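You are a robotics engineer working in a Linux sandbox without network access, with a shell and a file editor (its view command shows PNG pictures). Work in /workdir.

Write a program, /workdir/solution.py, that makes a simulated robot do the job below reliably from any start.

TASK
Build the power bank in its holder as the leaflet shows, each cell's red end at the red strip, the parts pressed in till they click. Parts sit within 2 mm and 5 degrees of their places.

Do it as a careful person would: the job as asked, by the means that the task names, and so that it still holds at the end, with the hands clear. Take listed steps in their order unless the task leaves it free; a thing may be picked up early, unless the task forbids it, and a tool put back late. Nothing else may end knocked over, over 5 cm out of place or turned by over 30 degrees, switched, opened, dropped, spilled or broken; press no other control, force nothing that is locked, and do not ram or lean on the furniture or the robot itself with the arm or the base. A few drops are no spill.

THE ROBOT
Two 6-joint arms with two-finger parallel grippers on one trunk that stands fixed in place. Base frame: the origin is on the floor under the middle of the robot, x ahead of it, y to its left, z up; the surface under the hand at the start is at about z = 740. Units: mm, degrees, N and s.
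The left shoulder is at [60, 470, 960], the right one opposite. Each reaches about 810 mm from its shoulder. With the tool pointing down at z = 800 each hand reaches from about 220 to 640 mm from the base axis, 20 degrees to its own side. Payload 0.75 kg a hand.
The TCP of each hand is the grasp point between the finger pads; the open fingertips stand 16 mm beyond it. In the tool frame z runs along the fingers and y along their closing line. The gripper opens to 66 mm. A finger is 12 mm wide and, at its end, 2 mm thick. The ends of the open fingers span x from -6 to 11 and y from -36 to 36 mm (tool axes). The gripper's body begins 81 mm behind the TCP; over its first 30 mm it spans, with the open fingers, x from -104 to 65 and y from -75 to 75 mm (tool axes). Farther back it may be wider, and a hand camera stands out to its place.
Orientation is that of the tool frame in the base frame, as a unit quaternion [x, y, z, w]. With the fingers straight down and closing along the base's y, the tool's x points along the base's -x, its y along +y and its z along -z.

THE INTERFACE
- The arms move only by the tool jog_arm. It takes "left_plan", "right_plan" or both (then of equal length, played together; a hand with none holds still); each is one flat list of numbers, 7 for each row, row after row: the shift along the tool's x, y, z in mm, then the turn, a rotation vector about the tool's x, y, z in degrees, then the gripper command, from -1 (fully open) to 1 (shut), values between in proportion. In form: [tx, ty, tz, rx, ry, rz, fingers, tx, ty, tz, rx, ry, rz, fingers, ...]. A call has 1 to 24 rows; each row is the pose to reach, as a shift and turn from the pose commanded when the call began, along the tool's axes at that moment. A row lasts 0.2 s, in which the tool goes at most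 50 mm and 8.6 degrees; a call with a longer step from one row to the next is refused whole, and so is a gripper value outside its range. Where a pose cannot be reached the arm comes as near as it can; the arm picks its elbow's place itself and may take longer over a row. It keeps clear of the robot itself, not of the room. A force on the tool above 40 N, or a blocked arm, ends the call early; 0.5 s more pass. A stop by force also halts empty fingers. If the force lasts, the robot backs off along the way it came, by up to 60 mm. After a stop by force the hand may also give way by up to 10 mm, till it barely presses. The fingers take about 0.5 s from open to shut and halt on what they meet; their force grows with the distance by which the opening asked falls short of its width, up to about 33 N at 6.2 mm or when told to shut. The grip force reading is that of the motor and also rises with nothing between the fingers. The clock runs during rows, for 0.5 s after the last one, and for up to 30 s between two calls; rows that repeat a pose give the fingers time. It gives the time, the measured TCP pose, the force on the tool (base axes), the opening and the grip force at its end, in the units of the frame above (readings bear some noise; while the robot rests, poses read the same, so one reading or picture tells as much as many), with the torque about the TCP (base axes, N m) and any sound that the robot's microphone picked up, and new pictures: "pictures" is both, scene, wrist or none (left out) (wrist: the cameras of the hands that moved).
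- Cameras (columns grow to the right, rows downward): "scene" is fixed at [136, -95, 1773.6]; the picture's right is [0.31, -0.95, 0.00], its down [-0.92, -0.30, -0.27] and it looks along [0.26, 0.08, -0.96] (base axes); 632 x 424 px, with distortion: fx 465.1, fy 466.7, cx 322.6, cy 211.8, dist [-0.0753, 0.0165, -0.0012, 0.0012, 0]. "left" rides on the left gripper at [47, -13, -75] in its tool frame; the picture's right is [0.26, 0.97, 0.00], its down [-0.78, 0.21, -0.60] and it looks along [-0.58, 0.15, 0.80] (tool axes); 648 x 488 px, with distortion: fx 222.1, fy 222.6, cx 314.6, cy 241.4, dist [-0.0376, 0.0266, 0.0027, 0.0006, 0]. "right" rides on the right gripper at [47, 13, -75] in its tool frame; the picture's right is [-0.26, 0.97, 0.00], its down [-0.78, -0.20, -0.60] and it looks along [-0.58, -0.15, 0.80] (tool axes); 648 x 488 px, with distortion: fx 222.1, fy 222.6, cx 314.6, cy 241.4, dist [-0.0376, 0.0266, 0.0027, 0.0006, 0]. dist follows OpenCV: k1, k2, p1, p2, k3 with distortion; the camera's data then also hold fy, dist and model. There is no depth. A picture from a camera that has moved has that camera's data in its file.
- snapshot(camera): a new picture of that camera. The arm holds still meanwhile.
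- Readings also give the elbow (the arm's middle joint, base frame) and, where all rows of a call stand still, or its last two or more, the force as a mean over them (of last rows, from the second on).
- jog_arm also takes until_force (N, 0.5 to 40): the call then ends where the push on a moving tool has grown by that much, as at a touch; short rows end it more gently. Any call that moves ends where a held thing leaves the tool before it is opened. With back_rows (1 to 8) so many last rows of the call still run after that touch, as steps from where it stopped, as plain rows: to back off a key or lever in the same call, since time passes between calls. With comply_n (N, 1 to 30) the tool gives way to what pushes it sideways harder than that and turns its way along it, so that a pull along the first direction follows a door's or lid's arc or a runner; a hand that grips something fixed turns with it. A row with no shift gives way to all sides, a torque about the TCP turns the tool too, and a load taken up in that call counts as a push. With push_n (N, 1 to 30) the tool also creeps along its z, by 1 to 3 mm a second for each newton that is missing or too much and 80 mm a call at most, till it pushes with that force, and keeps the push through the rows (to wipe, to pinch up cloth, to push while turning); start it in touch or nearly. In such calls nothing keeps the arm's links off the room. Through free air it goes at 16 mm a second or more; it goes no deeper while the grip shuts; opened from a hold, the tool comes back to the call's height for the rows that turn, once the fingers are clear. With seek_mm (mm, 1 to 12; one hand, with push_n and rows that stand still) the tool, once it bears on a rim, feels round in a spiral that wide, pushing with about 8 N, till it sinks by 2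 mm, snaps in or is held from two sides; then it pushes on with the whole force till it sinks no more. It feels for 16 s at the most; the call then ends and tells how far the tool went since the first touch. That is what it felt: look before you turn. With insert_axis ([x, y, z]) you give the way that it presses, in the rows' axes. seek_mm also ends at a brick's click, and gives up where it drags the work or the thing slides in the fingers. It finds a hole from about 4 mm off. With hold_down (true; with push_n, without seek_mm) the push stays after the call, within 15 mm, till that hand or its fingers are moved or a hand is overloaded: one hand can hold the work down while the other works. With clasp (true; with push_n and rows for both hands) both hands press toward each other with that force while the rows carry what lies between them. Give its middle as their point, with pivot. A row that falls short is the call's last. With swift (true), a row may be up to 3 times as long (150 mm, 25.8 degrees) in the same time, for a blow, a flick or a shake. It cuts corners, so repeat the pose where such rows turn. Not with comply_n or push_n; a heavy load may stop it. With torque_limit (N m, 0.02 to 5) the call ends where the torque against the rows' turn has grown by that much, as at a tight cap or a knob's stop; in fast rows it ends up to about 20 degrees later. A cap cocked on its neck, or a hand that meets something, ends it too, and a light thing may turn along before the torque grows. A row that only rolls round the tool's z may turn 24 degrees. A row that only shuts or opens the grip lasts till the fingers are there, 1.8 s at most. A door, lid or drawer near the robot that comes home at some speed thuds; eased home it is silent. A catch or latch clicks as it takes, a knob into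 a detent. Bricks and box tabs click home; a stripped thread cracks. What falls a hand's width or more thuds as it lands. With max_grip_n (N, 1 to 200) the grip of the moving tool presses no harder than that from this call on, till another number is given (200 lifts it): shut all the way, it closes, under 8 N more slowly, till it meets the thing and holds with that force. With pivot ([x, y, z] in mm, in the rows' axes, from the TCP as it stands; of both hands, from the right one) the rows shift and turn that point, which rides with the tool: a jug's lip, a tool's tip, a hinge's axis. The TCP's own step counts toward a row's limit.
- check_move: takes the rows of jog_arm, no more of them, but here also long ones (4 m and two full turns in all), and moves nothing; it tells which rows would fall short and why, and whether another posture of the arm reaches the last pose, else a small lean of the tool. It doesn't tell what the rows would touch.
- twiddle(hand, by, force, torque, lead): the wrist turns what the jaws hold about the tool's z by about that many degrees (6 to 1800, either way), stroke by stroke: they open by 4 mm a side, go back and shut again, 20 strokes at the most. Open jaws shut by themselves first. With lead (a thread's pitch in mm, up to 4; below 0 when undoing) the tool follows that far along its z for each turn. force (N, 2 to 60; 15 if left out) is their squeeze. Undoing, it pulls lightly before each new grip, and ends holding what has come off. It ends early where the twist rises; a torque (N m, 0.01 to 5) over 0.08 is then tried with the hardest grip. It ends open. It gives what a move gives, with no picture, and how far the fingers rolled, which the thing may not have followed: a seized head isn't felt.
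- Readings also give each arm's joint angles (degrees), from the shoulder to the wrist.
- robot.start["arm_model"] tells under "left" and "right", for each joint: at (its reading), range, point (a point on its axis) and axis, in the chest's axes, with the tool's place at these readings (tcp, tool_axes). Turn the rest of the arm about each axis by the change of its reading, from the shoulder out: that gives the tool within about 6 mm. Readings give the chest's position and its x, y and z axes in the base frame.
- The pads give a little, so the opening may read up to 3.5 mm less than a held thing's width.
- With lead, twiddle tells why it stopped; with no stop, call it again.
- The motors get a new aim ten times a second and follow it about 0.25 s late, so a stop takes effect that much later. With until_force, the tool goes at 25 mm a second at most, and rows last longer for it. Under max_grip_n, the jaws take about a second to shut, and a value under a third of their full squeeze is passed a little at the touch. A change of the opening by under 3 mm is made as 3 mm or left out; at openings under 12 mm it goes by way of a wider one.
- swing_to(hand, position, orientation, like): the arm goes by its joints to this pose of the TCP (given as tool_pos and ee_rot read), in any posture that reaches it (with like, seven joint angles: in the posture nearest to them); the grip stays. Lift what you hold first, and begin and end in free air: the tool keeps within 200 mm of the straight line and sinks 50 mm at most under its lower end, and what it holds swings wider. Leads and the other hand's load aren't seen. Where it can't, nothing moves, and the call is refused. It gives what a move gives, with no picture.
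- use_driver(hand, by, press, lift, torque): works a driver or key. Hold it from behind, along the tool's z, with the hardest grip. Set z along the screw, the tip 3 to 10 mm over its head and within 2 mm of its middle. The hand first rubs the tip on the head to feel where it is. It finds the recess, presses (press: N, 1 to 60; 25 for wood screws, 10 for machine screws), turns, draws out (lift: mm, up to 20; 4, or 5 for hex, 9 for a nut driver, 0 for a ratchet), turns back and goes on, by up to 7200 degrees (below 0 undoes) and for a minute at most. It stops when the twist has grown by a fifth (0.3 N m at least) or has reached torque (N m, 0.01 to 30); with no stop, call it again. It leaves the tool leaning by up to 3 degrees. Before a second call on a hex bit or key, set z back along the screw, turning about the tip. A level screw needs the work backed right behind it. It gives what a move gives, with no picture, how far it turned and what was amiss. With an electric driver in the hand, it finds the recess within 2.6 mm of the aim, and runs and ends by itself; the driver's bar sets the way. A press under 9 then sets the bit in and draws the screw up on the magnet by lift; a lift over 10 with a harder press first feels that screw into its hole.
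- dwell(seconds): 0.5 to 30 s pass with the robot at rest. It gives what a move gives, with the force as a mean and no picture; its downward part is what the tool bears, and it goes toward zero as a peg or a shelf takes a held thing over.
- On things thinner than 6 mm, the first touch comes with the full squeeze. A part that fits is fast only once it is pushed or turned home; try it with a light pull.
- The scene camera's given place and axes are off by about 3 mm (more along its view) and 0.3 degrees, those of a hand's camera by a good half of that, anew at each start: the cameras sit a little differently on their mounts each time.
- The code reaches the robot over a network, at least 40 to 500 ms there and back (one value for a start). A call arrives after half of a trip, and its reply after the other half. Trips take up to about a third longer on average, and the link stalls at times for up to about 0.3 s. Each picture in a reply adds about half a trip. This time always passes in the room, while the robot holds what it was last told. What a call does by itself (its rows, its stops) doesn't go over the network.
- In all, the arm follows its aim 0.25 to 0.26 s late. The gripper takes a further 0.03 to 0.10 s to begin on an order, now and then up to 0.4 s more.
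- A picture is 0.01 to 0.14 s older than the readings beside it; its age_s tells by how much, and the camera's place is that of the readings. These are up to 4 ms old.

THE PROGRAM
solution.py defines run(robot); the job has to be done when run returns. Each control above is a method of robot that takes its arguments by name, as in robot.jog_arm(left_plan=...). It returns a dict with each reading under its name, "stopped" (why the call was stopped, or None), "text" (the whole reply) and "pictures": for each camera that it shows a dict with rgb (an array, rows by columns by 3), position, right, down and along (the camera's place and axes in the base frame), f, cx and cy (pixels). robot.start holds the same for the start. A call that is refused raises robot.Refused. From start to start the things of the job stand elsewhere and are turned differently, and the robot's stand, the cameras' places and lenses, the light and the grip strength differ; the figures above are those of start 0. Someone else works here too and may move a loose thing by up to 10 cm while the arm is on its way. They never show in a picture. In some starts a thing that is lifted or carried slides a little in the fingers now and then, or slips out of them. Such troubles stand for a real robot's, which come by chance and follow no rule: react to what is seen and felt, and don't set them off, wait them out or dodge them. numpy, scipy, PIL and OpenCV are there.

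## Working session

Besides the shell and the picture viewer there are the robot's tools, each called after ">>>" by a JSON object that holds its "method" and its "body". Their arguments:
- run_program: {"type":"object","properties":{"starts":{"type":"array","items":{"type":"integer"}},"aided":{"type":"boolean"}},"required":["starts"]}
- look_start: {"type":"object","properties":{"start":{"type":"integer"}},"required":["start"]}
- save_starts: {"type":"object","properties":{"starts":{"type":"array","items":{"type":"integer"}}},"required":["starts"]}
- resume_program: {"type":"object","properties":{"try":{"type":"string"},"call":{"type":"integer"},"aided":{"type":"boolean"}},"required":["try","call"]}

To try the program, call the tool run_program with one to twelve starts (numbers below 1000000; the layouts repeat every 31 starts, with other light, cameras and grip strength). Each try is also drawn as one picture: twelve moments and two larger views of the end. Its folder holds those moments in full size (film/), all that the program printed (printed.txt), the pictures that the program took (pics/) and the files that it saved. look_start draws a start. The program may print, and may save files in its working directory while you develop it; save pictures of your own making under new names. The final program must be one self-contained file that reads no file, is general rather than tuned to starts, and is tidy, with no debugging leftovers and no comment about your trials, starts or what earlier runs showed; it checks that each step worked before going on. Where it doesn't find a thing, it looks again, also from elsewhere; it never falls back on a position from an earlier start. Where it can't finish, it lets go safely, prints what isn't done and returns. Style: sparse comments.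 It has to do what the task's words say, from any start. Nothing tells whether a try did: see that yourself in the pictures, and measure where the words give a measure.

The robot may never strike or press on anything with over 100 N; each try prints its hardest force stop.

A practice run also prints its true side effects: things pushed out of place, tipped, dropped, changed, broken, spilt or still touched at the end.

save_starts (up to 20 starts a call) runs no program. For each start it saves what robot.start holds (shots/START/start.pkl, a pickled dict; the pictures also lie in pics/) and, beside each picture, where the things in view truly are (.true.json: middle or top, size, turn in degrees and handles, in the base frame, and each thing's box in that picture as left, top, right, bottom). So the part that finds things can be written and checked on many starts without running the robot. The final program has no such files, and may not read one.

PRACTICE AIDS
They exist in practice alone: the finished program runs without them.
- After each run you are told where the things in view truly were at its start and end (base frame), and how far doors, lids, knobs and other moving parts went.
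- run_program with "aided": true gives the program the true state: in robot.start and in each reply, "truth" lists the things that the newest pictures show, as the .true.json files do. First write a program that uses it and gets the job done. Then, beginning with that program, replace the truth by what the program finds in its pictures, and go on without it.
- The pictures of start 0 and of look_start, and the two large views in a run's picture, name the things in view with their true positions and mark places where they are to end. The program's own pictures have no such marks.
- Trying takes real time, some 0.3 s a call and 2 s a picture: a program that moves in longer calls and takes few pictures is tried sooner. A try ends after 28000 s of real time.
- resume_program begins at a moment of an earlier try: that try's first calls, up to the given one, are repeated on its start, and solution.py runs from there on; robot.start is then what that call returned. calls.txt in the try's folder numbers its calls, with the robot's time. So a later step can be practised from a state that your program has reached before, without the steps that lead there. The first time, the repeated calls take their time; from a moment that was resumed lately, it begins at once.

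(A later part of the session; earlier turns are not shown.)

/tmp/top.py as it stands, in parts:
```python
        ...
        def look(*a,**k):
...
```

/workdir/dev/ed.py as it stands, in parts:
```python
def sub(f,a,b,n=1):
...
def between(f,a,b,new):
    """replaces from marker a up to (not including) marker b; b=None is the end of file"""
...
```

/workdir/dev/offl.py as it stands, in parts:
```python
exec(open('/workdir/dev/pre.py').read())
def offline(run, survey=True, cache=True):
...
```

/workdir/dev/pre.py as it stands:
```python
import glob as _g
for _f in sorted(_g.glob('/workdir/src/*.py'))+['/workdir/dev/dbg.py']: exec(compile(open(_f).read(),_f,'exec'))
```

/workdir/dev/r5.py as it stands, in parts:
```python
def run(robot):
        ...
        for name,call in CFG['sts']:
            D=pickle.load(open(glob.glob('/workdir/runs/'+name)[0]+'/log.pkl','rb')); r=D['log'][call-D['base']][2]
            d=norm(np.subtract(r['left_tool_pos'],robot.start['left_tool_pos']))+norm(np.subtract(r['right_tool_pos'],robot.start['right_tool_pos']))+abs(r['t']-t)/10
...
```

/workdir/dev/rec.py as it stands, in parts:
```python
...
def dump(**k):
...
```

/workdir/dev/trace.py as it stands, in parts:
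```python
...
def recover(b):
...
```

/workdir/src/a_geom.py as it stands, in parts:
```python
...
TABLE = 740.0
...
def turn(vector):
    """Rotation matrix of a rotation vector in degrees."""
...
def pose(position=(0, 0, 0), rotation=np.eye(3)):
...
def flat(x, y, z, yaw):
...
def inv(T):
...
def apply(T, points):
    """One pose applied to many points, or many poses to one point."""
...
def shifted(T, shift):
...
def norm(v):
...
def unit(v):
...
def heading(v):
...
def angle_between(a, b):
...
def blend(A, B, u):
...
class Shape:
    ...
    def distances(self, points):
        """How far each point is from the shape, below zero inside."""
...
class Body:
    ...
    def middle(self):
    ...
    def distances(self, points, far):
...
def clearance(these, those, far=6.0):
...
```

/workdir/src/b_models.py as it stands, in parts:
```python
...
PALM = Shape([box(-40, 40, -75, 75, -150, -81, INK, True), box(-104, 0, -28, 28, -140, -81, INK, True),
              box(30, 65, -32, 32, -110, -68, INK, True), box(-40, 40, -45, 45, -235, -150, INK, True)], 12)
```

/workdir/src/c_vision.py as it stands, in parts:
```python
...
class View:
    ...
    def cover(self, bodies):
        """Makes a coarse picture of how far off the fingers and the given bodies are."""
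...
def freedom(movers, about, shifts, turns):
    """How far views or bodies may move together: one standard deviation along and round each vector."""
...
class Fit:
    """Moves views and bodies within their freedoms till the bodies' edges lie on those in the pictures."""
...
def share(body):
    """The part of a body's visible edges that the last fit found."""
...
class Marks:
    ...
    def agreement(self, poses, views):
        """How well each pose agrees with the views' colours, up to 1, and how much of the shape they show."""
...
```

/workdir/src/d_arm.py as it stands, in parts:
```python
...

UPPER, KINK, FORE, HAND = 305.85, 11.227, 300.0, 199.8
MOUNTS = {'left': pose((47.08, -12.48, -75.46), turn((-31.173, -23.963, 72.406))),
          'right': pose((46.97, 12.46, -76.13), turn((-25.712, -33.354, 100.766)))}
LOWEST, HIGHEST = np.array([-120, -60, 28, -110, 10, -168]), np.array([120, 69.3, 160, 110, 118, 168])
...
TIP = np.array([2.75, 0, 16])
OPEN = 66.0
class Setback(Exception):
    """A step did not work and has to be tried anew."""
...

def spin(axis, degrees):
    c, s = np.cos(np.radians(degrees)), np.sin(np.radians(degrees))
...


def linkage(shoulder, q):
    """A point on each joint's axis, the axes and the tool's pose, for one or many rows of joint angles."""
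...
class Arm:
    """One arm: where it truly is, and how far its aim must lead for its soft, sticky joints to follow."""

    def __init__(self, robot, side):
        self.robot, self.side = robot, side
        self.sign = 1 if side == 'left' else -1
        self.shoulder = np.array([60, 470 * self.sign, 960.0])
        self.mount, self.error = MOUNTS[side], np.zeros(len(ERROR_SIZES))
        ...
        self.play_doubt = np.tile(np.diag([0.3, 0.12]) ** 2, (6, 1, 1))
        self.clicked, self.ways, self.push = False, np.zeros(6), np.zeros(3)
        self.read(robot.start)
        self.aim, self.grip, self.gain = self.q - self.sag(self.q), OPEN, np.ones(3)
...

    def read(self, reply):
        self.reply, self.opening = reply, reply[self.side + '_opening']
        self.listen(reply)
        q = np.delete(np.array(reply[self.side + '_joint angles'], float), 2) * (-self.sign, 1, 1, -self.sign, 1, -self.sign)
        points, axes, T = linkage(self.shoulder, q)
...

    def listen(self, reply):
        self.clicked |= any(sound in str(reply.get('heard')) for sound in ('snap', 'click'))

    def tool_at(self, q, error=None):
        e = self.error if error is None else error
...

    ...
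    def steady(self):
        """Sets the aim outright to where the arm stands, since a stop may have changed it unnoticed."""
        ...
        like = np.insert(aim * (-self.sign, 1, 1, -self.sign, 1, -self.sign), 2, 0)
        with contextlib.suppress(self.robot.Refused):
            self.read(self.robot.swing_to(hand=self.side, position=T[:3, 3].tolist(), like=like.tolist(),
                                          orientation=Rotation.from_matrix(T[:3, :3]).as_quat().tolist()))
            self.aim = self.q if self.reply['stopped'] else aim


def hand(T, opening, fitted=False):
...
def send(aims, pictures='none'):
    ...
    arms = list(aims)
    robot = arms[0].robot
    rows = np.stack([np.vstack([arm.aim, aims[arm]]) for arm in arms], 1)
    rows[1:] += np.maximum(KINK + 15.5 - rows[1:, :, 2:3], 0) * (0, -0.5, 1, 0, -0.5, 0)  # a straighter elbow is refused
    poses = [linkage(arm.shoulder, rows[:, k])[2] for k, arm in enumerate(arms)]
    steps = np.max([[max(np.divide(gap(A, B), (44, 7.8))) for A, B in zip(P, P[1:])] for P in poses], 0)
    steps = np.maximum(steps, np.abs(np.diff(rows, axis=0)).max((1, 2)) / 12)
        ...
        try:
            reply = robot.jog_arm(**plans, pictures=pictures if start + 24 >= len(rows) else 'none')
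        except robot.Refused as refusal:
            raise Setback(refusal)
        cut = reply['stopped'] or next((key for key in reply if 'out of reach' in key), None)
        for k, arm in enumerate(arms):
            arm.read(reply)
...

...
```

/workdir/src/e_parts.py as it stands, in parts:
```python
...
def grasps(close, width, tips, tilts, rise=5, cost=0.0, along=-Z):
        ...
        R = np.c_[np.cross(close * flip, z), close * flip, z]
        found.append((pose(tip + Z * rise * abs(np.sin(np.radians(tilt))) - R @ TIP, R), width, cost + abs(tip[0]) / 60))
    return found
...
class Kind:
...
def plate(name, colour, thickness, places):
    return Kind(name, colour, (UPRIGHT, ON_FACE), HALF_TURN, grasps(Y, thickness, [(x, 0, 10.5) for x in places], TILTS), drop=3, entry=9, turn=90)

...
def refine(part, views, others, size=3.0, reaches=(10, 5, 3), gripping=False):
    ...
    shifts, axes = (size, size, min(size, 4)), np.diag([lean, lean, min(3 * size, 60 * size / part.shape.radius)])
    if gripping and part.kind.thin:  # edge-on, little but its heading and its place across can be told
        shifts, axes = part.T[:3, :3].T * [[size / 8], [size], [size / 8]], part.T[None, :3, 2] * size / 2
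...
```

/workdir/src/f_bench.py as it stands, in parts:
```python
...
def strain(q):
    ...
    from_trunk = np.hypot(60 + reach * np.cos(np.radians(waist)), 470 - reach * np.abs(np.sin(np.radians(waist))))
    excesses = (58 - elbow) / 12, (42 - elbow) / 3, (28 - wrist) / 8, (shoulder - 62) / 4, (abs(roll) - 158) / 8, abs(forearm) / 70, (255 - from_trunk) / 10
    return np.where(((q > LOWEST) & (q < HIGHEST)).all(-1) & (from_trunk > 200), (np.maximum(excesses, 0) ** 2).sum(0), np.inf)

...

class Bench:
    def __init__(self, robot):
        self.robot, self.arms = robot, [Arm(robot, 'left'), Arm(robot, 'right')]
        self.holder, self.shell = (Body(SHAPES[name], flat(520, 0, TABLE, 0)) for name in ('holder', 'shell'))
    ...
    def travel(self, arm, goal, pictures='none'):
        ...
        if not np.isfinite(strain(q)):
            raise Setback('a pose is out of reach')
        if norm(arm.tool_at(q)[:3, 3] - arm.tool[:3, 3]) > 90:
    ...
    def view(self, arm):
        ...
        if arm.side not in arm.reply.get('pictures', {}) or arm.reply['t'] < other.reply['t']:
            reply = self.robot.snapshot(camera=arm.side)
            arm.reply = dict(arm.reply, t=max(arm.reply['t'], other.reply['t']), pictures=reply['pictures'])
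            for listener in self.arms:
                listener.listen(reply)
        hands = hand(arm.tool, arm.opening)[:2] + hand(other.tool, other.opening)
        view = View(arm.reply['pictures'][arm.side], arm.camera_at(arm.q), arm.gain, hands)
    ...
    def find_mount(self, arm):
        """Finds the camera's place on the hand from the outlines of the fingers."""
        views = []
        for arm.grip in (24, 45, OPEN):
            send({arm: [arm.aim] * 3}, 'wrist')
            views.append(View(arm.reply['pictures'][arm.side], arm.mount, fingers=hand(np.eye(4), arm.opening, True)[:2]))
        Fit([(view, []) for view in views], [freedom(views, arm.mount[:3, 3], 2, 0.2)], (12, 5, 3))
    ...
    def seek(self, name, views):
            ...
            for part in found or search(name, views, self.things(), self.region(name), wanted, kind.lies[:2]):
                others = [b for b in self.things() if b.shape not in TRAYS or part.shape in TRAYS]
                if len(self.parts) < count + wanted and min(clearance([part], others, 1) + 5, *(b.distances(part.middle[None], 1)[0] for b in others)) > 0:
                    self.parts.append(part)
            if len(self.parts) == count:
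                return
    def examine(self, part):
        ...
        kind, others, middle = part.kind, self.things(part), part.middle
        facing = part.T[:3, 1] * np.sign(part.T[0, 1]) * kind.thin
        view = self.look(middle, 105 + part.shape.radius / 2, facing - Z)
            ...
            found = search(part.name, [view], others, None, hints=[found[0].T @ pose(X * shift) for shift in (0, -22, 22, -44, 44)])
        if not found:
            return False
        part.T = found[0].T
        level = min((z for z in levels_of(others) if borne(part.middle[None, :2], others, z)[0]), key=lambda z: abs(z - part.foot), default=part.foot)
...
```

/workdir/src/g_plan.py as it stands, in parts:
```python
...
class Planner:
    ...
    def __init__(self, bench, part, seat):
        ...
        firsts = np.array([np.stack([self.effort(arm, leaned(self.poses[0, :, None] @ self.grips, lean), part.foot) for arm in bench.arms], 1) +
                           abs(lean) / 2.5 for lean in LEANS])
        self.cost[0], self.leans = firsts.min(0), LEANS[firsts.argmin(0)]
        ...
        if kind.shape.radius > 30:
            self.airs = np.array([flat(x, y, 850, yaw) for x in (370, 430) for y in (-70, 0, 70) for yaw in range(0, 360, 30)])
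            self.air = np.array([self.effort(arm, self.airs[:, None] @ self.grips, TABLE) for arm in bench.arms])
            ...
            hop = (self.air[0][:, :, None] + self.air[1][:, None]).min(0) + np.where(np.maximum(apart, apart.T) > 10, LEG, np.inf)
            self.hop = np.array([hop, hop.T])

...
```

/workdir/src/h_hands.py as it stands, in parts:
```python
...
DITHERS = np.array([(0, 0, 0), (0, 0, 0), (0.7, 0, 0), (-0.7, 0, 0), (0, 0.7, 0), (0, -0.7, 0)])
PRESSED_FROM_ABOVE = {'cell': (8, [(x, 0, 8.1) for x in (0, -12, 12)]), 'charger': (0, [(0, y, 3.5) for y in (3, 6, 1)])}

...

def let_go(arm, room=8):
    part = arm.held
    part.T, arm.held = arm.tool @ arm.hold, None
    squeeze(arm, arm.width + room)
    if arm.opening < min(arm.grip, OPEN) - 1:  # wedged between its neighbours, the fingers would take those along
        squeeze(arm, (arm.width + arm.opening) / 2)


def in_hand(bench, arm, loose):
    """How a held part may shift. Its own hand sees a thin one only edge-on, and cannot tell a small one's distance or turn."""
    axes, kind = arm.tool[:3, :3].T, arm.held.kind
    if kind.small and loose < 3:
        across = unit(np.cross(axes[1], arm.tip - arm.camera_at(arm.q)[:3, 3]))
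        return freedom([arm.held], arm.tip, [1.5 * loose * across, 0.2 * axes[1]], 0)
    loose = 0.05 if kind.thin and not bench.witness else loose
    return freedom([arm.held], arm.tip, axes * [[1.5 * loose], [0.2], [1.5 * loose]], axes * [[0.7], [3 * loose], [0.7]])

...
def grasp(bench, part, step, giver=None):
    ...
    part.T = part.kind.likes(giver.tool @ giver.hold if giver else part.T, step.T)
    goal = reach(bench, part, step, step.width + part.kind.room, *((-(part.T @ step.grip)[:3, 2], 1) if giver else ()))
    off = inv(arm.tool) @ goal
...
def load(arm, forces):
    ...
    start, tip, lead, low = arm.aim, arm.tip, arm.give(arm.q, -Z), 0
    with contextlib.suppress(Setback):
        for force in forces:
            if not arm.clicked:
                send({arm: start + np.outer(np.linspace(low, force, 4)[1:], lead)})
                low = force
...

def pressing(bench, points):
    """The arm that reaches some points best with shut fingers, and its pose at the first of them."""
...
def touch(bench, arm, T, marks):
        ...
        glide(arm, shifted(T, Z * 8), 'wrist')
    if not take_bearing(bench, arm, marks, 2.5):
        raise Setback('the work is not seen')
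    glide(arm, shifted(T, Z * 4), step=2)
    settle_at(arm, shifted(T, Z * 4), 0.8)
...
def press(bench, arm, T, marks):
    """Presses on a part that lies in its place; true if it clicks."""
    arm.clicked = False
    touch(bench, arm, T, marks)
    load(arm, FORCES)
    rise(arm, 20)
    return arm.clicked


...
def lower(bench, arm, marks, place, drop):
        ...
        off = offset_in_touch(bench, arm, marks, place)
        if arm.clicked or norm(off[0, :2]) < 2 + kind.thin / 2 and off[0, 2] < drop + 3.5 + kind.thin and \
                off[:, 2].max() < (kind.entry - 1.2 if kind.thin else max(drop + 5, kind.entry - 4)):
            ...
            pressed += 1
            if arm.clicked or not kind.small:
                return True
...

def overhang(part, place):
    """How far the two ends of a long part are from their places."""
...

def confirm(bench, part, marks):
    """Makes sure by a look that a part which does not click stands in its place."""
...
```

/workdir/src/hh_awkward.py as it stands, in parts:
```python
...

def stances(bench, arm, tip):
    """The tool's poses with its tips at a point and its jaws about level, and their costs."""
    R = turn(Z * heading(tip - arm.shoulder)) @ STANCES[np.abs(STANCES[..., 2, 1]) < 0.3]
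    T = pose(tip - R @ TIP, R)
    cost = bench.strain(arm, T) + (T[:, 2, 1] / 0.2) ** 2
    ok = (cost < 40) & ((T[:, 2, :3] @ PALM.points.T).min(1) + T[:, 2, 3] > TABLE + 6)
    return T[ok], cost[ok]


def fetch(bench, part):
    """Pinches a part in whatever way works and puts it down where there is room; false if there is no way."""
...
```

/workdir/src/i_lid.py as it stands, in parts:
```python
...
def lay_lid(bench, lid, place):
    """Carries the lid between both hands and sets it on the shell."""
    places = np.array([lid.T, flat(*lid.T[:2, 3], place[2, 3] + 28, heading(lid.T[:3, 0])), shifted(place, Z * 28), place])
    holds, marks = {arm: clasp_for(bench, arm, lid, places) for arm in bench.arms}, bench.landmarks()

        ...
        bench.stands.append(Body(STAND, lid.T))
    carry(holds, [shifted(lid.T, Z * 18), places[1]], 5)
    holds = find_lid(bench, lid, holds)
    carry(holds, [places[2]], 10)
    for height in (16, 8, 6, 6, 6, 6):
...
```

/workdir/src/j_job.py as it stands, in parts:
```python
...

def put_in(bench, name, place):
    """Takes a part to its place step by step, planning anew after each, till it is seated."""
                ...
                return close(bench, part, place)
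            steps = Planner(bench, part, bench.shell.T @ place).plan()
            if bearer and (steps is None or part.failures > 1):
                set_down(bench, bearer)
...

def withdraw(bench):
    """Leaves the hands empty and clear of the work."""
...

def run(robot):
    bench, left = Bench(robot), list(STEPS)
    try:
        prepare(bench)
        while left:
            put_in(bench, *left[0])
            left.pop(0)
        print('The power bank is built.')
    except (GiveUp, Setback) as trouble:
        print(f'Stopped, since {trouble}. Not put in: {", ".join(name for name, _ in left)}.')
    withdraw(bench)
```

```bash
cd /workdir; cat > /tmp/body.py <<'EOF'
exec(open('/workdir/dev/pre.py').read())
ok=[];bad=[]
for d in sorted(_g.glob('/workdir/runs/06[6-9]*')+_g.glob('/workdir/runs/07*')):
    try: D=pickle.load(open(d+'/log.pkl','rb'))
    except Exception: continue
    for i,(n,k,r) in enumerate(D['log']):
        for s in ('left','right'):
            if n=='jog_arm' and s+'_plan' in k:
                sg=1 if s=='left' else -1
                q=np.delete(np.array(r[s+'_joint angles'],float),2)*(-sg,1,1,-sg,1,-sg)
                b=any('body' in str(v) for key,v in r.items() if 'out of reach' in key and key.startswith(s))
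                (bad if b else ok).append(np.r_[sg,q])
ok,bad=np.array(ok),np.array(bad); pickle.dump((ok,bad),open('/tmp/body.pkl','wb'))
def feats(a):
    sh=np.c_[np.full(len(a),60),470*a[:,0],np.full(len(a),960)]
    P,A,T=linkage(sh,a[:,1:]); m=np.c_[np.ones(len(a)),a[:,0],np.ones(len(a))]
    return P[:,3]*m,T,m
import matplotlib; matplotlib.use('Agg'); import matplotlib.pyplot as plt
fig,ax=plt.subplots(1,3,figsize=(13,5))
for a,c,sz in((ok,'b',3),(bad,'r',25)):
    w,T,m=feats(a); k=w[:,0]<290
    ax[0].scatter(w[k,1],w[k,0],c=c,s=sz); ax[1].scatter(w[k,2],w[k,0],c=c,s=sz)
    p=(T[:,:3,:]@np.array([-104,0,-96,1]))*m; k=p[:,0]<290; ax[2].scatter(p[k,1],p[k,0],c=c,s=sz)
plt.tight_layout(); plt.savefig('/tmp/v.png',dpi=80)
EOF
rm -f /tmp/v.png; python /tmp/body.py 2>&1 | tail -3
```

```text
    import matplotlib; matplotlib.use('Agg'); import matplotlib.pyplot as plt
    ^^^^^^^^^^^^^^^^^
ModuleNotFoundError: No module named 'matplotlib'
```

View /tmp/v.png

```text
The path /tmp/v.png does not exist. Please provide a valid path.
```

```bash
cd /workdir; cat > /tmp/body2.py <<'EOF'
exec(open('/workdir/dev/pre.py').read())
ok,bad=pickle.load(open('/tmp/body.pkl','rb'))
def feats(a):
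    sh=np.c_[np.full(len(a),60),470*a[:,0],np.full(len(a),960)]
    P,A,T=linkage(sh,a[:,1:]); m=np.c_[np.ones(len(a)),a[:,0],np.ones(len(a))]
    return P[:,3]*m,P[:,2]*m,T,m
for a,n in((bad,'bad'),(ok,'ok')):
    w,e,T,m=feats(a); seen=[]
    for k in np.argsort(w[:,0]):
        if w[k,0]>240: break
        if any(np.abs(a[k,1:4]-s[1:4]).max()<4 for s in seen): continue
        seen.append(a[k]); print(n,a[k].round().astype(int),'w',w[k].round(),'e',e[k].round(),'back',((T[k,:3]@np.array([-104,0,-96,1]))*m[k]).round())
EOF
python /tmp/body2.py
```

```text
bad [ -1  70  25 114 -53  44 -62] w [192. 118. 980.] e [ 123.  301. 1207.] back [168. 110. 835.]
bad [  1 -62  15 136  46  36  52] w [194. 223. 973.] e [ 124.  352. 1235.] back [150. 197. 835.]
bad [  -1   72   56   56  -31   51 -116] w [229. -63. 966.] e [ 145.  201. 1079.] back [200. -44. 823.]
bad [  1 -63  29 113  37  46  55] w [234. 130. 958.] e [ 150.  295. 1194.] back [196. 100. 820.]
ok [ -1  70  20 119 -53  45 -61] w [179. 136. 996.] e [ 113.  321. 1222.] back [155. 128. 851.]
ok [  1 -63  11 138  44  38  53] w [181. 229. 987.] e [ 111.  367. 1244.] back [138. 202. 849.]
ok [  -1   64   17  135  -58   44 -148] w [187. 213. 964.] e [ 125.  339. 1229.] back [222. 339. 897.]
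ok [  -1   65   15  130  -50   41 -163] w [189. 192. 987.] e [ 117.  347. 1234.] back [232. 310. 910.]
ok [  1 -64  15 132  16  32 107] w [190. 202. 981.] e [ 119.  347. 1234.] back [102. 216. 864.]
ok [ -1  70  20 113 -49  48 -68] w [ 192.  116. 1020.] e [ 115.  324. 1223.] back [169. 107. 875.]
ok [  1 -62   8 133  19  34 156] w [ 198.  214. 1014.] e [ 108.  380. 1248.] back [159. 296. 899.]
ok [  1 -67  22 118  35  50  53] w [203. 139. 986.] e [ 127.  316. 1216.] back [166. 109. 847.]
ok [  1 -56   7 139  21  28 159] w [205. 251. 999.] e [ 114.  389. 1250.] back [166. 335. 885.]
ok [  1 -67  21 113  39  48 152] w [ 209.  123. 1010.] e [ 124.  321. 1219.] back [215. 231. 910.]
ok [  1 -65  26 114  47  55  52] w [217. 127. 971.] e [ 138.  301. 1203.] back [198. 119. 825.]
ok [  1 -52  15 141  94  29  74] w [218. 269. 959.] e [ 144.  363. 1234.] back [213. 327. 824.]
ok [ -1  58  18 132 -49  36  35] w [218. 215. 967.] e [ 139.  343. 1227.] back [303. 138. 876.]
ok [  1 -58  13 132  20  46  42] w [218. 216. 993.] e [ 127.  362. 1238.] back [189. 154. 862.]
ok [  1 -52  23 141 108  30  58] w [218. 269. 923.] e [ 167.  333. 1212.] back [215. 326. 788.]
ok [  1 -47  12 146  99  27  73] w [218. 298. 964.] e [ 141.  382. 1242.] back [213. 357. 830.]
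ok [ -1  60  19 126 -35  36 -89] w [220. 188. 976.] e [ 137.  335. 1224.] back [156. 200. 845.]
ok [ -1  61  26 123 -56  58 149] w [223. 173. 943.] e [ 150.  306. 1202.] back [329. 274. 946.]
ok [  1 -66  26 110  49  35  19] w [223. 111. 989.] e [ 136.  302. 1204.] back [225.  13. 880.]
ok [  1 -55   7 134  -1  33  13] w [ 223.  236. 1018.] e [ 114.  392. 1251.] back [268. 131. 926.]
ok [ -1  61  32 122 -59  55 153] w [223. 172. 914.] e [ 160.  287. 1184.] back [332. 271. 914.]
ok [  -1   72   52   64  -32   49 -115] w [223. -48. 972.] e [ 142.  210. 1100.] back [192. -28. 830.]
ok [  -1   73   57   52  -20   48 -148] w [224. -73. 977.] e [ 142.  199. 1075.] back [206. -31. 837.]
ok [   1  -73   60   53   39   88 -120] w [224. -71. 938.] e [ 144.  192. 1057.] back [339.  21. 935.]
ok [   1  -73   64   52   40   86 -122] w [225. -71. 904.] e [ 147.  187. 1036.] back [340.  21. 901.]
ok [ -1  63  29 117 -77  53 141] w [226. 144. 944.] e [ 150.  294. 1193.] back [366. 184. 966.]
ok [ -1  63  34 116 -80  53 145] w [226. 143. 915.] e [ 159.  276. 1175.] back [366. 183. 937.]
ok [ -1  73  52  52 -18  90 -45] w [ 228.  -69. 1020.] e [ 141.  208. 1096.] back [ 205. -118.  884.]
ok [  1 -51  10 138  19  29 107] w [230. 263. 988.] e [ 131.  383. 1245.] back [144. 256. 869.]
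ok [  1 -61  21 119  16  38 115] w [231. 159. 986.] e [ 139.  326. 1218.] back [147. 180. 867.]
ok [ -1  70  47  76 -39  88 131] w [231. -11. 958.] e [ 147.  226. 1122.] back [327. 100. 966.]
ok [ -1  70  51  75 -39  86 133] w [232. -12. 925.] e [ 151.  215. 1103.] back [328.  99. 934.]
ok [ -1  65  26 107 -35  46  57] w [ 232.  104. 1003.] e [ 138.  305. 1205.] back [357.  54. 943.]
ok [  -1   69   38   86  -44   36 -102] w [235.  22. 989.] e [ 145.  253. 1158.] back [212.  27. 844.]
ok [ -1  69  43  86 -48  33 -97] w [235.  21. 954.] e [ 150.  240. 1140.] back [212.  26. 809.]
ok [ -1  69  40  79 -37  56 -88] w [ 236.    1. 1005.] e [ 144.  246. 1151.] back [202.  -1. 862.]
ok [ -1  70  50  70 -29  82 -45] w [237. -26. 952.] e [ 150.  217. 1106.] back [222. -46. 807.]
ok [  1 -53  13 133  19  31 106] w [237. 234. 990.] e [ 136.  369. 1238.] back [154. 230. 869.]
ok [  1 -33   6 150  24  23  86] w [238. 354. 980.] e [ 134.  422. 1253.] back [172. 299. 860.]
ok [   1  -72   56   53   28   64 -110] w [238. -67. 988.] e [ 148.  203. 1081.] back [367. -21. 935.]
ok [   1  -64   32  107   66   37 -128] w [239. 107. 955.] e [ 153.  282. 1182.] back [385. 121. 940.]
ok [   1  -64   38  106   73   35 -136] w [240. 106. 914.] e [ 163.  262. 1159.] back [386. 119. 900.]
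```

```bash
cd /workdir; cat src/b_models.py; grep -n "^\(39[0-9]\|40[0-9]\|41[0-9]\) " runs/071_start18/trace.txt | cut -c1-200 | tail -12; rm -f /tmp/v.png; python /tmp/v.py 071_start18 405,406 0 1 2
```

```text
# ---------------------------------------------------------------- the things of the job

MAT, PALE, BLACK, AMBER, INK = (78, 130, 133), (180, 179, 172), (66, 65, 65), (165, 120, 60), (35, 36, 36)
GREEN, CREAM, STEEL, BLUE, RED = (70, 115, 78), (215, 208, 185), (178, 178, 179), (60, 78, 145), (210, 82, 72)
MINT, YELLOW, ORANGE, WHITE = (82, 172, 120), (215, 200, 70), (215, 130, 65), (230, 229, 222)
MIRROR, CHIP, GOLD = (110, 140, 140), (80, 78, 80), (190, 160, 100)
SIDEWAYS = pose(rotation=turn(Y * 90))
SIDES = (-1, 1)
FLOOR = 18.0
BAYS = 75.7 - 22 * np.arange(6)
SLOT, POCKET = -49.05, -70.6
SOCKETS = {'torch': (26.0, -3.83, 5.3, 6.3), 'gauge': (0.0, 7.6, 13.3, 5.75), 'button': (-24.85, 7.09, 4.8, 4.8)}


def holder_shape():
    """The origin is on the table, and the charger's pocket lies toward -y."""
    s = [prism(rounded(49.5, 109.4, 5.6), 0, 4.9, BLACK), box(-43.5, 43.5, -96.1, 96.1, 4.9, 15.5, AMBER)]
    for a in SIDES:
        s.append(box(-40, 40, a * 92.8, a * 96.1, 15.5, 20.8, AMBER))
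        for b in SIDES:
            s += [prism(circle(a * 42.8, b * 103.35, 3.2, 12), 4.9, 5, WHITE), box(a * 40, a * 43.5, b * 46, b * 96.1, 15.5, 20.8, AMBER)]
    return Shape(s)


def shell_shape():
    outline = rounded(38.8, 91.7, 4.5)
    s = [prism(outline, 15.5, FLOOR, BLACK), box(-30.3, 30.3, SLOT - 1.8, SLOT + 1.8, FLOOR, FLOOR + 0.1, INK)]
    for a in SIDES:
        s += [prism([p for p in outline if a * p[0] > 35.6] + [(a * 35.56, b * 91.3) for b in SIDES], FLOOR, 25.2, BLACK),
              prism([(b * x, a * y) for b in SIDES for x, y in ((35.56, 88.5), (35.56, 91.3), (34.3, 91.7))], FLOOR, 25.2, BLACK),
              box(a * 35.56, a * 36.5, -86.4, 86.4, 25.2, 27.6, BLACK), box(-33.7, 33.7, a * 88.5, a * 89.2, 25.2, 27.6, BLACK),
              box(-35.56, 35.56, SLOT + a * 1.8, SLOT + a * 4.4, FLOOR, 26.2, BLACK),
              box(a * 30.3, a * 35.56, SLOT - 1.8, SLOT + 1.8, FLOOR, 26.2, BLACK),
              box(a * 33.2, a * 34.7, POCKET - 16.8, POCKET + 16.4, FLOOR, 19.9, BLACK)]
        s += [box(a * 15, a * 33.2, POCKET - 0.2 + b * 15.15, POCKET - 0.2 + b * 16.6, FLOOR, 19.9, BLACK) for b in SIDES]
    for y in BAYS:
        s += [box(20.35, 27.35, y - 1, y + 1, FLOOR, FLOOR + 0.05, RED), box(22.85, 24.85, y - 3.5, y + 3.5, FLOOR, FLOOR + 0.06, RED),
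              box(-24.75, -23, y - 3.55, y + 3.55, FLOOR, FLOOR + 0.05, PALE), box(-32.6, 32.6, y + 9.5, y + 12.5, FLOOR, 26.2, BLACK)]
    return Shape(s)


def charger_shape():
    s = [box(-32.85, 32.85, -14.8, 14.8, 0, 2.5, GREEN), box(-28.65, -21.25, -11.55, -4.15, 2.5, 5.5, CHIP)]
    s += [box(a * 4.72, a * 17.07, -14.2, -0.68, 2.5, 7.7, STEEL) for a in SIDES]
    return Shape(s + [wall for socket in SOCKETS.values() for wall in rim(*socket, 1.22, 2.5, 4.2, CREAM)])


def guard_shape():
    return Shape([box(-30, 30, -1.4, 1.4, 0, 17, BLUE)] +
                 [box(x - 2.55, x + 2.55, -1.5, 1.5, 10.6, 15.5, CHIP) for x in (-18, -9, 9, 18)] +
                 [box(x - 1.1, x + 1.1, -1.5, 1.5, 1.6, 5.6, GOLD) for x in range(-12, 13, 6)])


def strip_shape(colour):
    return Shape([box(-65, 65, -1, 1, 0, 17, colour)] +
                 [prism(circle(x, 9, 4.5, 12), -1.2, 1.2, STEEL, pose(rotation=turn(X * 90))) for x in range(-55, 56, 22)])


def cell_shape():
    return Shape([prism(circle(0, 0, radius, n), a, b, colour, SIDEWAYS) for radius, n, a, b, colour in (
        (9, 24, -32.4, 24.6, MINT), (9, 24, 24.6, 32, RED), (7.4, 16, -32.5, -32.4, MIRROR), (7, 16, 32, 32.1, PALE))])


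def lid_shape():
    return Shape([prism(rounded(39, 92, 5.3), 0, 13, STEEL), prism(circle(-25.1, -63.9, 5, 16), 13, 13.1, ORANGE),
                  prism(circle(26.3, -75, 4.1, 16), 13, 13.1, WHITE), box(-13, 13, -69.3, -57.5, 13, 13.1, INK)])


def tray_shape(half_x, blocks):
    """A tray with its rails and stands, each given by its middle, half size and top."""
    return Shape([prism(rounded(half_x - 0.3, 84.7, 7), 0, 6, PALE)] +
                 [box(x - a, x + a, y - b, y + b, 6, top, PALE, True) for x, y, a, b, top in blocks])


def finger_shape(side):
    """One finger in the tool's frame when the gripper is shut."""
    def section(z, x0, x1, y0, y1):
        return [(x, side * y, z) for x in (x0, x1) for y in (y0, y1)]
    middle, knee = section(-38, -21.75, 18.5, 5.45, 25.55), section(-58, -27, 27, 7.6, 37.6)
    return Shape([Solid(section(16, -2.2, 7.7, 0, 1.9) + middle, INK),
                  Solid(middle + section(-49, -27, 27, 6.8, 36.8) + knee, INK, True),
                  Solid(section(-58, -19, 19, 7.6, 40) + section(-85, -19, 19, 9, 40), INK, True)], 2.5)


SHAPES = {'holder': holder_shape(), 'shell': shell_shape(), 'charger': charger_shape(), 'guard': guard_shape(), 'cell': cell_shape(), 'lid': lid_shape(),
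          'long tray': tray_shape(150, [(x, y + s * 8, 23, 1.3, 9) for x in (-104, -6) for y in (-54, 0, 54) for s in SIDES] +
                                  [(x + s * 3.2, y, 2, 5, 12) for x in (72, 118) for y in (-44, 44) for s in SIDES]),
          'short tray': tray_shape(100, [(73.5 + s * 3.8, y, 2, 5, 12) for y in (16, 55.5) for s in SIDES] +
                                   [(0, 54, 10.5, 4.3, 11), (-60, -25, 4, 4.8, 11), (-66, 45, 3, 3, 11), (46, -48, 24, 10, 15)]),
          'red strip': strip_shape(RED), 'white strip': strip_shape(WHITE),
          'gauge': Shape([box(-13, 13, -5.4, 5.4, 0, 16, WHITE), box(-12.2, 12.2, -4.9, 4.9, 16, 16.1, INK)]),
          'torch': Shape([box(-5, 5, -5.95, 5.95, 0, 13.75, YELLOW), prism(circle(0, 0, 4, 16), 13.75, 14, MIRROR)]),
          'button': Shape([Solid([(*c, z) for r, z in ((4, 0), (4.5, 0.5), (4.5, 16.5), (4, 17)) for c in circle(0, 0, r)], ORANGE)])}
FINGERS = [finger_shape(side) for side in SIDES]
PALM = Shape([box(-40, 40, -75, 75, -150, -81, INK, True), box(-104, 0, -28, 28, -140, -81, INK, True),
              box(30, 65, -32, 32, -110, -68, INK, True), box(-40, 40, -45, 45, -235, -150, INK, True)], 12)
211:405  look [ 0.67  0.   -0.75] 138
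212:405 EXAMINE white strip True [579.8  93.9 746.6] z[-1.    0.    0.03] h-90 true [577  95 747] t90 y-90 746-748
213:405 PLAN white strip None
214:406  look [ 0.93 -0.1  -0.36] 137
215:406 EXAMINE white strip True [578.9  94.5 746.8] z[-1.    0.    0.01] h-90 true [577  95 747] t90 y-90 746-748
216:406 PLAN white strip None
217:407  look [ 0.87 -0.28 -0.42] 138
218:407 EXAMINE white strip True [578.7  94.1 746.7] z[-1.    0.01  0.02] h-91 true [577  95 747] t90 y-90 746-748
219:407 PLAN white strip None
220:408  look [ 0.87 -0.27 -0.42] 137
221:408 EXAMINE white strip True [578.8  94.3 746.7] z[-1.    0.01  0.02] h-90 true [577  95 747] t90 y-90 746-748
222:408 PLAN white strip None
```

View /tmp/v.png

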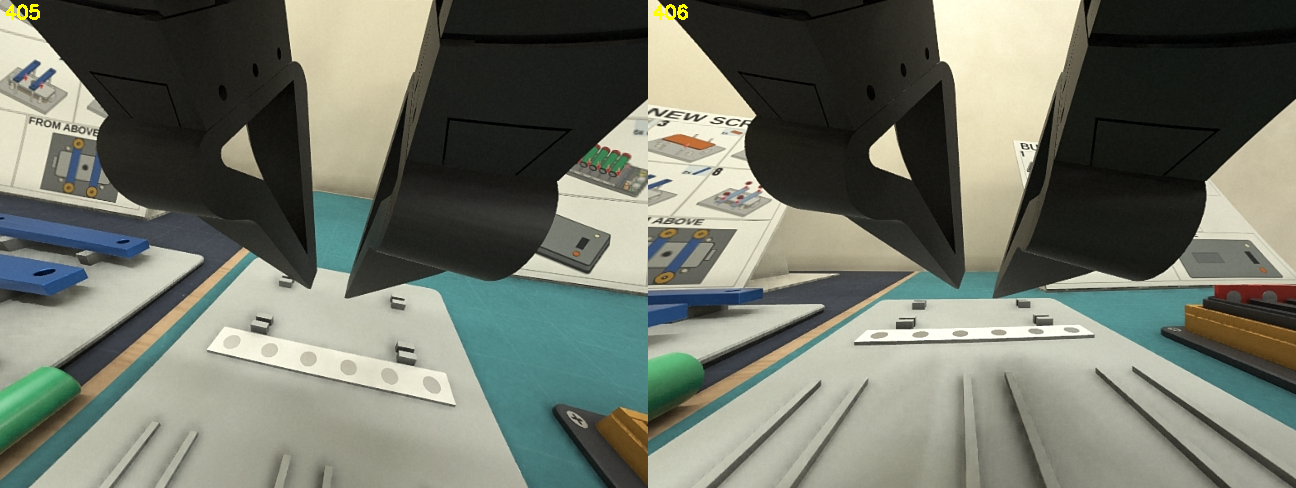

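```bash
cd /workdir; cp -r src /tmp/src_071; cat e; cat dev/ed.py; ./e <<'EOF'
K='src/hh_awkward.py'
# --- link
sub(D,'''def spin(axis, degrees):''','''class Link:
    """The robot's controls, with an ear for parts that click home or pop out again."""

    def __init__(self, robot):
        self.robot, self.start, self.clicks, self.mark = robot, robot.start, 0, 0

    def call(self, control, **arguments):
        try:
            reply = getattr(self.robot, control)(**arguments)
        except self.robot.Refused as refusal:
            raise Setback(refusal) from None
        heard = str(reply.get('heard'))
        self.clicks += heard.count('snap') + heard.count('click') - heard.count('pop')
        return reply

    def listen(self):
        self.mark = self.clicks

    @property
    def clicked(self):
        return self.clicks > self.mark


def spin(axis, degrees):''')
sub(D,'''    def __init__(self, robot, side):
        self.robot, self.side = robot, side''','''    def __init__(self, link, side):
        self.link, self.side = link, side''')
sub(D,'''        self.clicked, self.ways, self.push = False, np.zeros(6), np.zeros(3)
        self.read(robot.start)''','''        self.ways, self.push = np.zeros(6), np.zeros(3)
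        self.read(link.start)''')
sub(D,'''        self.listen(reply)
''','')
between(D,'    def listen(self, reply):','    def tool_at(','')
sub(D,'''        with contextlib.suppress(self.robot.Refused):
            self.read(self.robot.swing_to(hand=self.side, position=T[:3, 3].tolist(), like=like.tolist(),
                                          orientation=''','''        with contextlib.suppress(Setback):
            self.read(self.link.call('swing_to', hand=self.side, position=T[:3, 3].tolist(), like=like.tolist(),
                                     orientation=''')
sub(D,'''    robot = arms[0].robot
    rows = np.stack([np.vstack([arm.aim, aims[arm]]) for arm in arms], 1)
''','''    rows = np.stack([np.vstack([arm.aim, aims[arm]]) for arm in arms], 1)
    if np.abs(np.diff(rows, axis=0)).max() > 180:
        raise Setback('a joint would pass its end')
''')
sub(D,'''        try:
            reply = robot.jog_arm(**plans, pictures=pictures if start + 24 >= len(rows) else 'none')
        except robot.Refused as refusal:
            raise Setback(refusal)
''','''        reply = arms[0].link.call('jog_arm', **plans, pictures=pictures if start + 24 >= len(rows) else 'none')
''')
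sub(F,'''        self.robot, self.arms = robot, [Arm(robot, 'left'), Arm(robot, 'right')]''','''        self.link = Link(robot)
        self.arms = [Arm(self.link, side) for side in ('left', 'right')]''')
sub(F,"self.robot.snapshot(camera=arm.side)","self.link.call('snapshot', camera=arm.side)")
sub(F,'''            for listener in self.arms:
                listener.listen(reply)
''','')
# --- body
sub(F,'''    excesses = (58 - elbow) / 12, (42 - elbow) / 3, (28 - wrist) / 8, (shoulder - 62) / 4, (abs(roll) - 158) / 8, abs(forearm) / 70, (255 - from_trunk) / 10
    return np.where(((q > LOWEST) & (q < HIGHEST)).all(-1) & (from_trunk > 200), (np.maximum(excesses, 0) ** 2).sum(0), np.inf)''',
'''    from_stand = (linkage(SHOULDER, q)[2][..., (0, 2), :] @ (-104, 0, -96, 1) - (200, 835)).max(-1)
    excesses = ((58 - elbow) / 12, (42 - elbow) / 3, (28 - wrist) / 8, (shoulder - 62) / 4, (abs(roll) - 158) / 8, abs(forearm) / 70,
                (255 - from_trunk) / 10, (15 - from_stand) / 4)
    allowed = ((q > LOWEST) & (q < HIGHEST)).all(-1) & (from_trunk > 200) & (from_stand > -5)
    return np.where(allowed, (np.maximum(excesses, 0) ** 2).sum(0), np.inf)''')
sub(D,"UPPER, KINK, FORE, HAND = 305.85, 11.227, 300.0, 199.8\n","SHOULDER = np.array([60, 470, 960.0])\nUPPER, KINK, FORE, HAND = 305.85, 11.227, 300.0, 199.8\n")
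sub(D,"np.array([60, 470 * self.sign, 960.0])","SHOULDER * (1, self.sign, 1)")
# --- phantoms, survey
sub(F,'''                others = [b for b in self.things() if b.shape not in TRAYS or part.shape in TRAYS]
                if len(self.parts) < count + wanted and min(clearance([part], others, 1) + 5, *(b.distances(part.middle[None], 1)[0] for b in others)) > 0:
                    self.parts.append(part)
''','''                if len(self.parts) < count + wanted and has_room(part, self.things()):
                    self.parts.append(part)
''')
sub(F,'''class Bench:''','''def has_room(part, things):
    """False where a find coincides with a known thing."""
    others = [b for b in things if b.shape not in TRAYS or part.shape in TRAYS]
    return clearance([part], others, 1) > -5 and all(b.distances(part.middle[None], 1)[0] > 0 for b in others)


class Bench:''')
sub(F,'''        facing = part.T[:3, 1] * np.sign(part.T[0, 1]) * kind.thin''','''        facing = part.T[:3, 1] * (1, 1, 0) * np.sign(part.T[0, 1]) * kind.thin''')
sub(F,'''        if not found:
            return False
        part.T''','''        if not found or not has_room(found[0], [p for p in self.parts if p.seated and p.name == part.name]):
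            return False
        part.T''')
sub(F,'''        views = []
        for arm, (x, y) in itertools.product(self.arms, ((110, 40), (90, 230), (-120, 260), (-140, 40))):
''','''        views = []
        for arm, (x, y) in itertools.product(self.arms, ((110, 40), (90, 230), (-120, 260), (-140, 40))):
            arm.grip = arm.grip if arm.held else OPEN
''')
# --- lid path
sub(I,'''    places = np.array([lid.T, flat(*lid.T[:2, 3], place[2, 3] + 28, heading(lid.T[:3, 0])), shifted(place, Z * 28), place])
''','''    raised, above = flat(*lid.T[:2, 3], place[2, 3] + 28, heading(lid.T[:3, 0])), shifted(place, Z * 28)
    places = np.array([lid.T, *(blend(raised, above, u) for u in np.linspace(0, 1, 7)), place])
''')
sub(I,"carry(holds, [shifted(lid.T, Z * 18), places[1]], 5)","carry(holds, [shifted(lid.T, Z * 18), raised], 5)")
sub(I,"carry(holds, [places[2]], 10)","carry(holds, [above], 10)")
# --- release, pressing
between(H,'def let_go(','def in_hand(','''def let_go(arm, room=8):
    """Opens the fingers; where they would wedge between the neighbours and take those along, less widely."""
    part = arm.held
    part.T, arm.held = arm.tool @ arm.hold, None
    for _ in range(3):
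        squeeze(arm, arm.width + room)
        if arm.opening > min(arm.grip, OPEN) - 1:
            return
        room = max(arm.opening - arm.width - 1, 2)
        squeeze(arm, 0)
        if part.name == 'cell' and room == 2:
            glide(arm, shifted(arm.tool, Z * 3), step=2, free=False)
    squeeze(arm, arm.width + 2)


''')
sub(H,"if not arm.clicked:\n                send","if not arm.link.clicked:\n                send")
sub(H,'''    if not take_bearing(bench, arm, marks, 2.5):
        raise Setback('the work is not seen')
''','''    if arm.opening > arm.grip + 3:
        arm.grip = arm.opening + 4
        raise Setback('something is between the fingers')
    if not take_bearing(bench, arm, marks, 2.5):
        raise Setback('the work is not seen')
''')
sub(H,'''    arm.clicked = False
    touch(bench, arm, T, marks)
    load(arm, FORCES)
    rise(arm, 20)
    return arm.clicked
''','''    bench.link.listen()
    touch(bench, arm, T, marks)
    load(arm, FORCES)
    rise(arm, 20)
    return bench.link.clicked


def press_home(bench, part, place, arm=None, tries=3):
    """Presses a part down into its place, with the arm that stands over it or else the best one; true if it clicks."""
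    grip, points = PRESSED_FROM_ABOVE.get(part.name, (0, [Z * part.shape.middle[2]]))
    points = apply(place, part.shape.middle) + np.array(points[:tries])
    if arm:
        T = arm.tool
    else:
        options = [(cost + (angle_between(T[:3, 2], -Z) / 20) ** 2 - 100 * abs(T[1, 1]), arm, T)
                   for arm in bench.arms for T, cost in zip(*stances(bench, arm, points[0]))]
        _, arm, T = min(options, key=lambda option: option[0])
    arm.grip = grip
    clicked = any(press(bench, arm, shifted(T, point - apply(T, TIP)), bench.landmarks(part)) for point in points)
    rise(arm, 30)
    return clicked
''')
sub(H,"'charger': (0, [(0, y, 3.5) for y in (3, 6, 1)])}","'charger': (0, [(0, y, -0.35) for y in (3, 6, 1)])}")
sub(H,"if arm.clicked or norm","if bench.link.clicked or norm")
sub(H,"if arm.clicked or not kind.small","if bench.link.clicked or not kind.small")
between(H,'''    arm.clicked = False
    if not lower''','def overhang','''    bench.link.listen()
    if not lower(bench, arm, marks, place, drop):
        raise Setback(f'the {part.name} does not go in')
    let_go(arm, 8 if kind.thin else 4)
    rise(arm, 20)
    arm.steady()
    if kind.thin or bench.link.clicked:
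        rise(arm, 30)
    elif not press_home(bench, part, place, arm):
        raise Setback(f'the {part.name} does not click')
    part.T = place
    if kind.thin and not in_place(bench, part):
        raise Setback(f'the {part.name} is not in its place')
    part.seated = True


''')
between(H,'def confirm(',None,'''def in_place(bench, part):
    """Tells by a look whether a part stands where it has been put."""
    place, across = part.T, part.T[:3, 1] * part.kind.thin
    view = bench.look(part.middle, 130, across * np.sign(across @ (part.middle - bench.shell.middle)) - 1.2 * Z)
    Fit([(view, bench.scene(bench.landmarks() + [part]))],
        [freedom([view], part.middle, 3, 1), freedom([part], part.middle, 1.5, 1.5)], (20, 8, 3))
    view.cover(bench.things(part))
    shows = share(part) > 0.4 and (part.kind.thin or part.kind.marks.agreement(part.T[None], [view])[0][0] > 0.2)
    off, part.T = overhang(part, place), place
    return shows and norm(off).max() < 2.5 + 2 * (not part.kind.thin)
''')
# stances belongs to the bench
between(K,'def stances(','def fetch(','')
sub(H,'''def pressing(bench, points):''','''def stances(bench, arm, tip):
    """The tool's poses with its tips at a point and its jaws about level, and their costs."""
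    R = turn(Z * heading(tip - arm.shoulder)) @ STANCES[np.abs(STANCES[..., 2, 1]) < 0.3]
    T = pose(tip - R @ TIP, R)
    cost = bench.strain(arm, T) + (T[:, 2, 1] / 0.2) ** 2
    ok = (cost < 40) & ((T[:, 2, :3] @ PALM.points.T).min(1) + T[:, 2, 3] > TABLE + 6)
    return T[ok], cost[ok]


def pressing(bench, points):''')
# --- job
sub(J,'''            steps = Planner(bench, part, bench.shell.T @ place).plan()
''','''            if name == 'cell' and not bearer and lies_in(part, bench.shell.T @ place) and press_home(bench, part, bench.shell.T @ place):
                part.T, part.seated = bench.shell.T @ place, True
                return
            steps = Planner(bench, part, bench.shell.T @ place).plan()
''')
sub(J,'''def put_in(''','''def lies_in(part, place):
    off = overhang(part, part.kind.likes(place, part.T))
    return norm(off[:, :2]).max() < 6 and off[:, 2].max() < 15


def put_in(''')
sub(J,'''def withdraw(''','''def missing_clicks(bench):
    return sum(p.seated and not p.kind.thin for p in bench.parts) - bench.link.clicks


def look_over(bench):
    """After a pop: presses home again what still lies in its place, and takes the others for lost."""
    for part in sorted((p for p in bench.parts if p.seated), key=lambda p: -p.middle[1] + 100 * (p.name == 'charger')):
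        try:
            if missing_clicks(bench) <= 0:
                break
            if not in_place(bench, part):
                bench.parts.remove(part)
                bench.look_round(part.middle)
            elif not part.kind.thin and not (part.name == 'charger' and bench.named('gauge').seated):
                press_home(bench, part, part.T, tries=1)
        except Setback:
            recover(bench)


def undone(bench):
    """The steps whose parts are not in their places."""
    return [(name, place) for name, place in STEPS if not any(
        p.seated and p.name == name and norm(p.middle - apply(bench.shell.T @ place, p.shape.middle)) < 10 for p in bench.parts)]


def build(bench):
    prepare(bench)
    for _ in range(2 * len(STEPS)):
        put_in(bench, *undone(bench)[0])
        if not undone(bench):
            return
        look_over(bench)


def withdraw(''')
between(J,'def run(robot):',None,'''def run(robot):
    bench = Bench(robot)
    try:
        build(bench)
    except (GiveUp, Setback) as trouble:
        print(f'Stopped, since {trouble}.')
    withdraw(bench)
    if undone(bench):
        print(f'Not put in: {", ".join(name for name, _ in undone(bench))}.')
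    else:
        print('The power bank is built' + (', but a part in it has come loose.' if missing_clicks(bench) > 0 else '.'))
''')
# --- flat plates
sub(E,"found.append((pose(tip + Z * rise","found.append((pose(tip - along * rise")
sub(E,'''    return Kind(name, colour, (UPRIGHT, ON_FACE), HALF_TURN, grasps(Y, thickness, [(x, 0, 10.5) for x in places], TILTS), drop=3, entry=9, turn=90)''',
'''    """A plate is held by its faces, and by its edges only to pick it up where it lies flat."""
    grips = grasps(Y, thickness, [(x, 0, 10.5) for x in places], TILTS)
    grips += grasps(Z, 17, [(x, 0.9 - thickness / 2, 8.5) for x in places if abs(x) < 35], TILTS, 5, 0, -Y)
    return Kind(name, colour, (UPRIGHT, ON_FACE, inv(ON_FACE)), HALF_TURN, grips, drop=3, entry=9, turn=90)''')
sub(E,"    if gripping and part.kind.thin:  #","    if gripping and part.kind.thin and abs(part.T[2, 1]) < 0.9:  #")
sub(H,"loose = 0.05 if kind.thin and not bench.witness else loose","loose = 0.05 if kind.thin and arm.width < 5 and not bench.witness else loose")
sub(H,'''    goal = reach(bench, part, step, step.width + part.kind.room, *((-(part.T @ step.grip)[:3, 2], 1) if giver else ()))''',
'''    up, depth = (-(part.T @ step.grip)[:3, 2], 1) if giver else (Z, 1.5 * (part.kind.thin and step.width > 5))
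    goal = reach(bench, part, step, step.width + part.kind.room, up, depth)''')
sub(G,"abs(lean) / 2.5 for lean in LEANS])","abs(lean) / 2.5 + 20 * (kind.thin and abs(lean) > 12) for lean in LEANS])")
between(G,"            self.airs = np.array(","            self.hop = np.array([hop, hop.T])",'''            rolls = (-45, 0, 45) if kind.thin else (0,)
            self.airs = np.array([flat(x, y, 850, yaw) @ pose(rotation=turn(X * roll))
                                  for x in (370, 430) for y in (-70, 0, 70) for yaw in range(0, 360, 30) for roll in rolls])
            self.air = np.array([self.effort(arm, self.airs[:, None] @ self.grips, TABLE) for arm in bench.arms])
            normals = np.array([turn(Y * a) @ X for a in range(-40, 41, 8)] + [unit(X + t * (Y - Z)) for t in np.arange(-2, 2.1, 0.25)])
            spans = np.array([np.vstack([apply(b.T, b.shape.points) for b in hand(g, max(w + 9, 20))]) for g, w in zip(self.grips, self.widths)]) @ normals.T
            apart = (spans.min(1)[:, None] - spans.max(1)).max(2)
            hop = functools.reduce(np.minimum, (left[:, None] + right for left, right in zip(*self.air)))
            hop += np.where(np.maximum(apart, apart.T) > 10, LEG, np.inf)
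''')
EOF
grep -n "clicked\|\.robot" src/*.py dev/rec.py dev/trace.py dev/dbg.py dev/offl.py | grep -v "link\." | cut -c1-170; sed -n 1,30p src/a_geom.py; grep -n "middle" src/a_geom.py
```

```text
#!/bin/bash
(cat /workdir/dev/ed.py; cat) | python -
def sub(f,a,b,n=1):
    f='/workdir/'+f if not f.startswith('/') else f
    s=open(f).read(); assert a in s,(f,a[:60]); open(f,'w').write(s.replace(a,b,n))
def between(f,a,b,new):
    """replaces from marker a up to (not including) marker b; b=None is the end of file"""
    f='/workdir/'+f
    s=open(f).read(); i=s.index(a); j=len(s) if b is None else s.index(b,i+1); open(f,'w').write(s[:i]+new+s[j:])
A,B,C,D,E,F,G,H,I,J=['src/'+n+'.py' for n in 'a_geom b_models c_vision d_arm e_parts f_bench g_plan h_hands i_lid j_job'.split()]
src/d_arm.py:29:        self.robot, self.start, self.clicks, self.mark = robot, robot.start, 0, 0
src/d_arm.py:33:            reply = getattr(self.robot, control)(**arguments)
src/d_arm.py:34:        except self.robot.Refused as refusal:
src/d_arm.py:44:    def clicked(self):
src/h_hands.py:286:    clicked = any(press(bench, arm, shifted(T, point - apply(T, TIP)), bench.landmarks(part)) for point in points)
src/h_hands.py:288:    return clicked
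dev/trace.py:43:traced('load',lambda r,c,a,f,*_:f and say(1+(len(f)==1),' load',a.clicked,len(LOG)-c[1]-1,(a.tip-c[0]).round(1),LOG[-2][2][a.side+'_wrist_force'],a.reply[
"""Builds the power bank in its holder with two soft arms, guided by the hand cameras."""
import contextlib
import functools
import itertools

import cv2
import numpy as np
from scipy.spatial import ConvexHull
from scipy.spatial.transform import Rotation

TABLE = 740.0
X, Y, Z = np.eye(3)


# ---------------------------------------------------------------- poses

def turn(vector):
    """Rotation matrix of a rotation vector in degrees."""
    return cv2.Rodrigues(np.radians(np.asarray(vector, float)))[0]


def turn_of(matrix):
    return Rotation.from_matrix(matrix[..., :3, :3]).as_rotvec(degrees=True)


def pose(position=(0, 0, 0), rotation=np.eye(3)):
    T = np.zeros(np.broadcast_shapes(np.shape(position)[:-1], rotation.shape[:-2]) + (4, 4))
    T[..., :3, :3], T[..., :3, 3], T[..., 3, 3] = rotation, position, 1
    return T

143:        self.middle, self.radius = (self.low + self.high) / 2, norm(self.high - self.low) / 2
170:    def middle(self):
171:        return apply(self.T, self.shape.middle)
183:        if norm(a.middle - b.middle) < a.shape.radius + b.shape.radius + far:
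```

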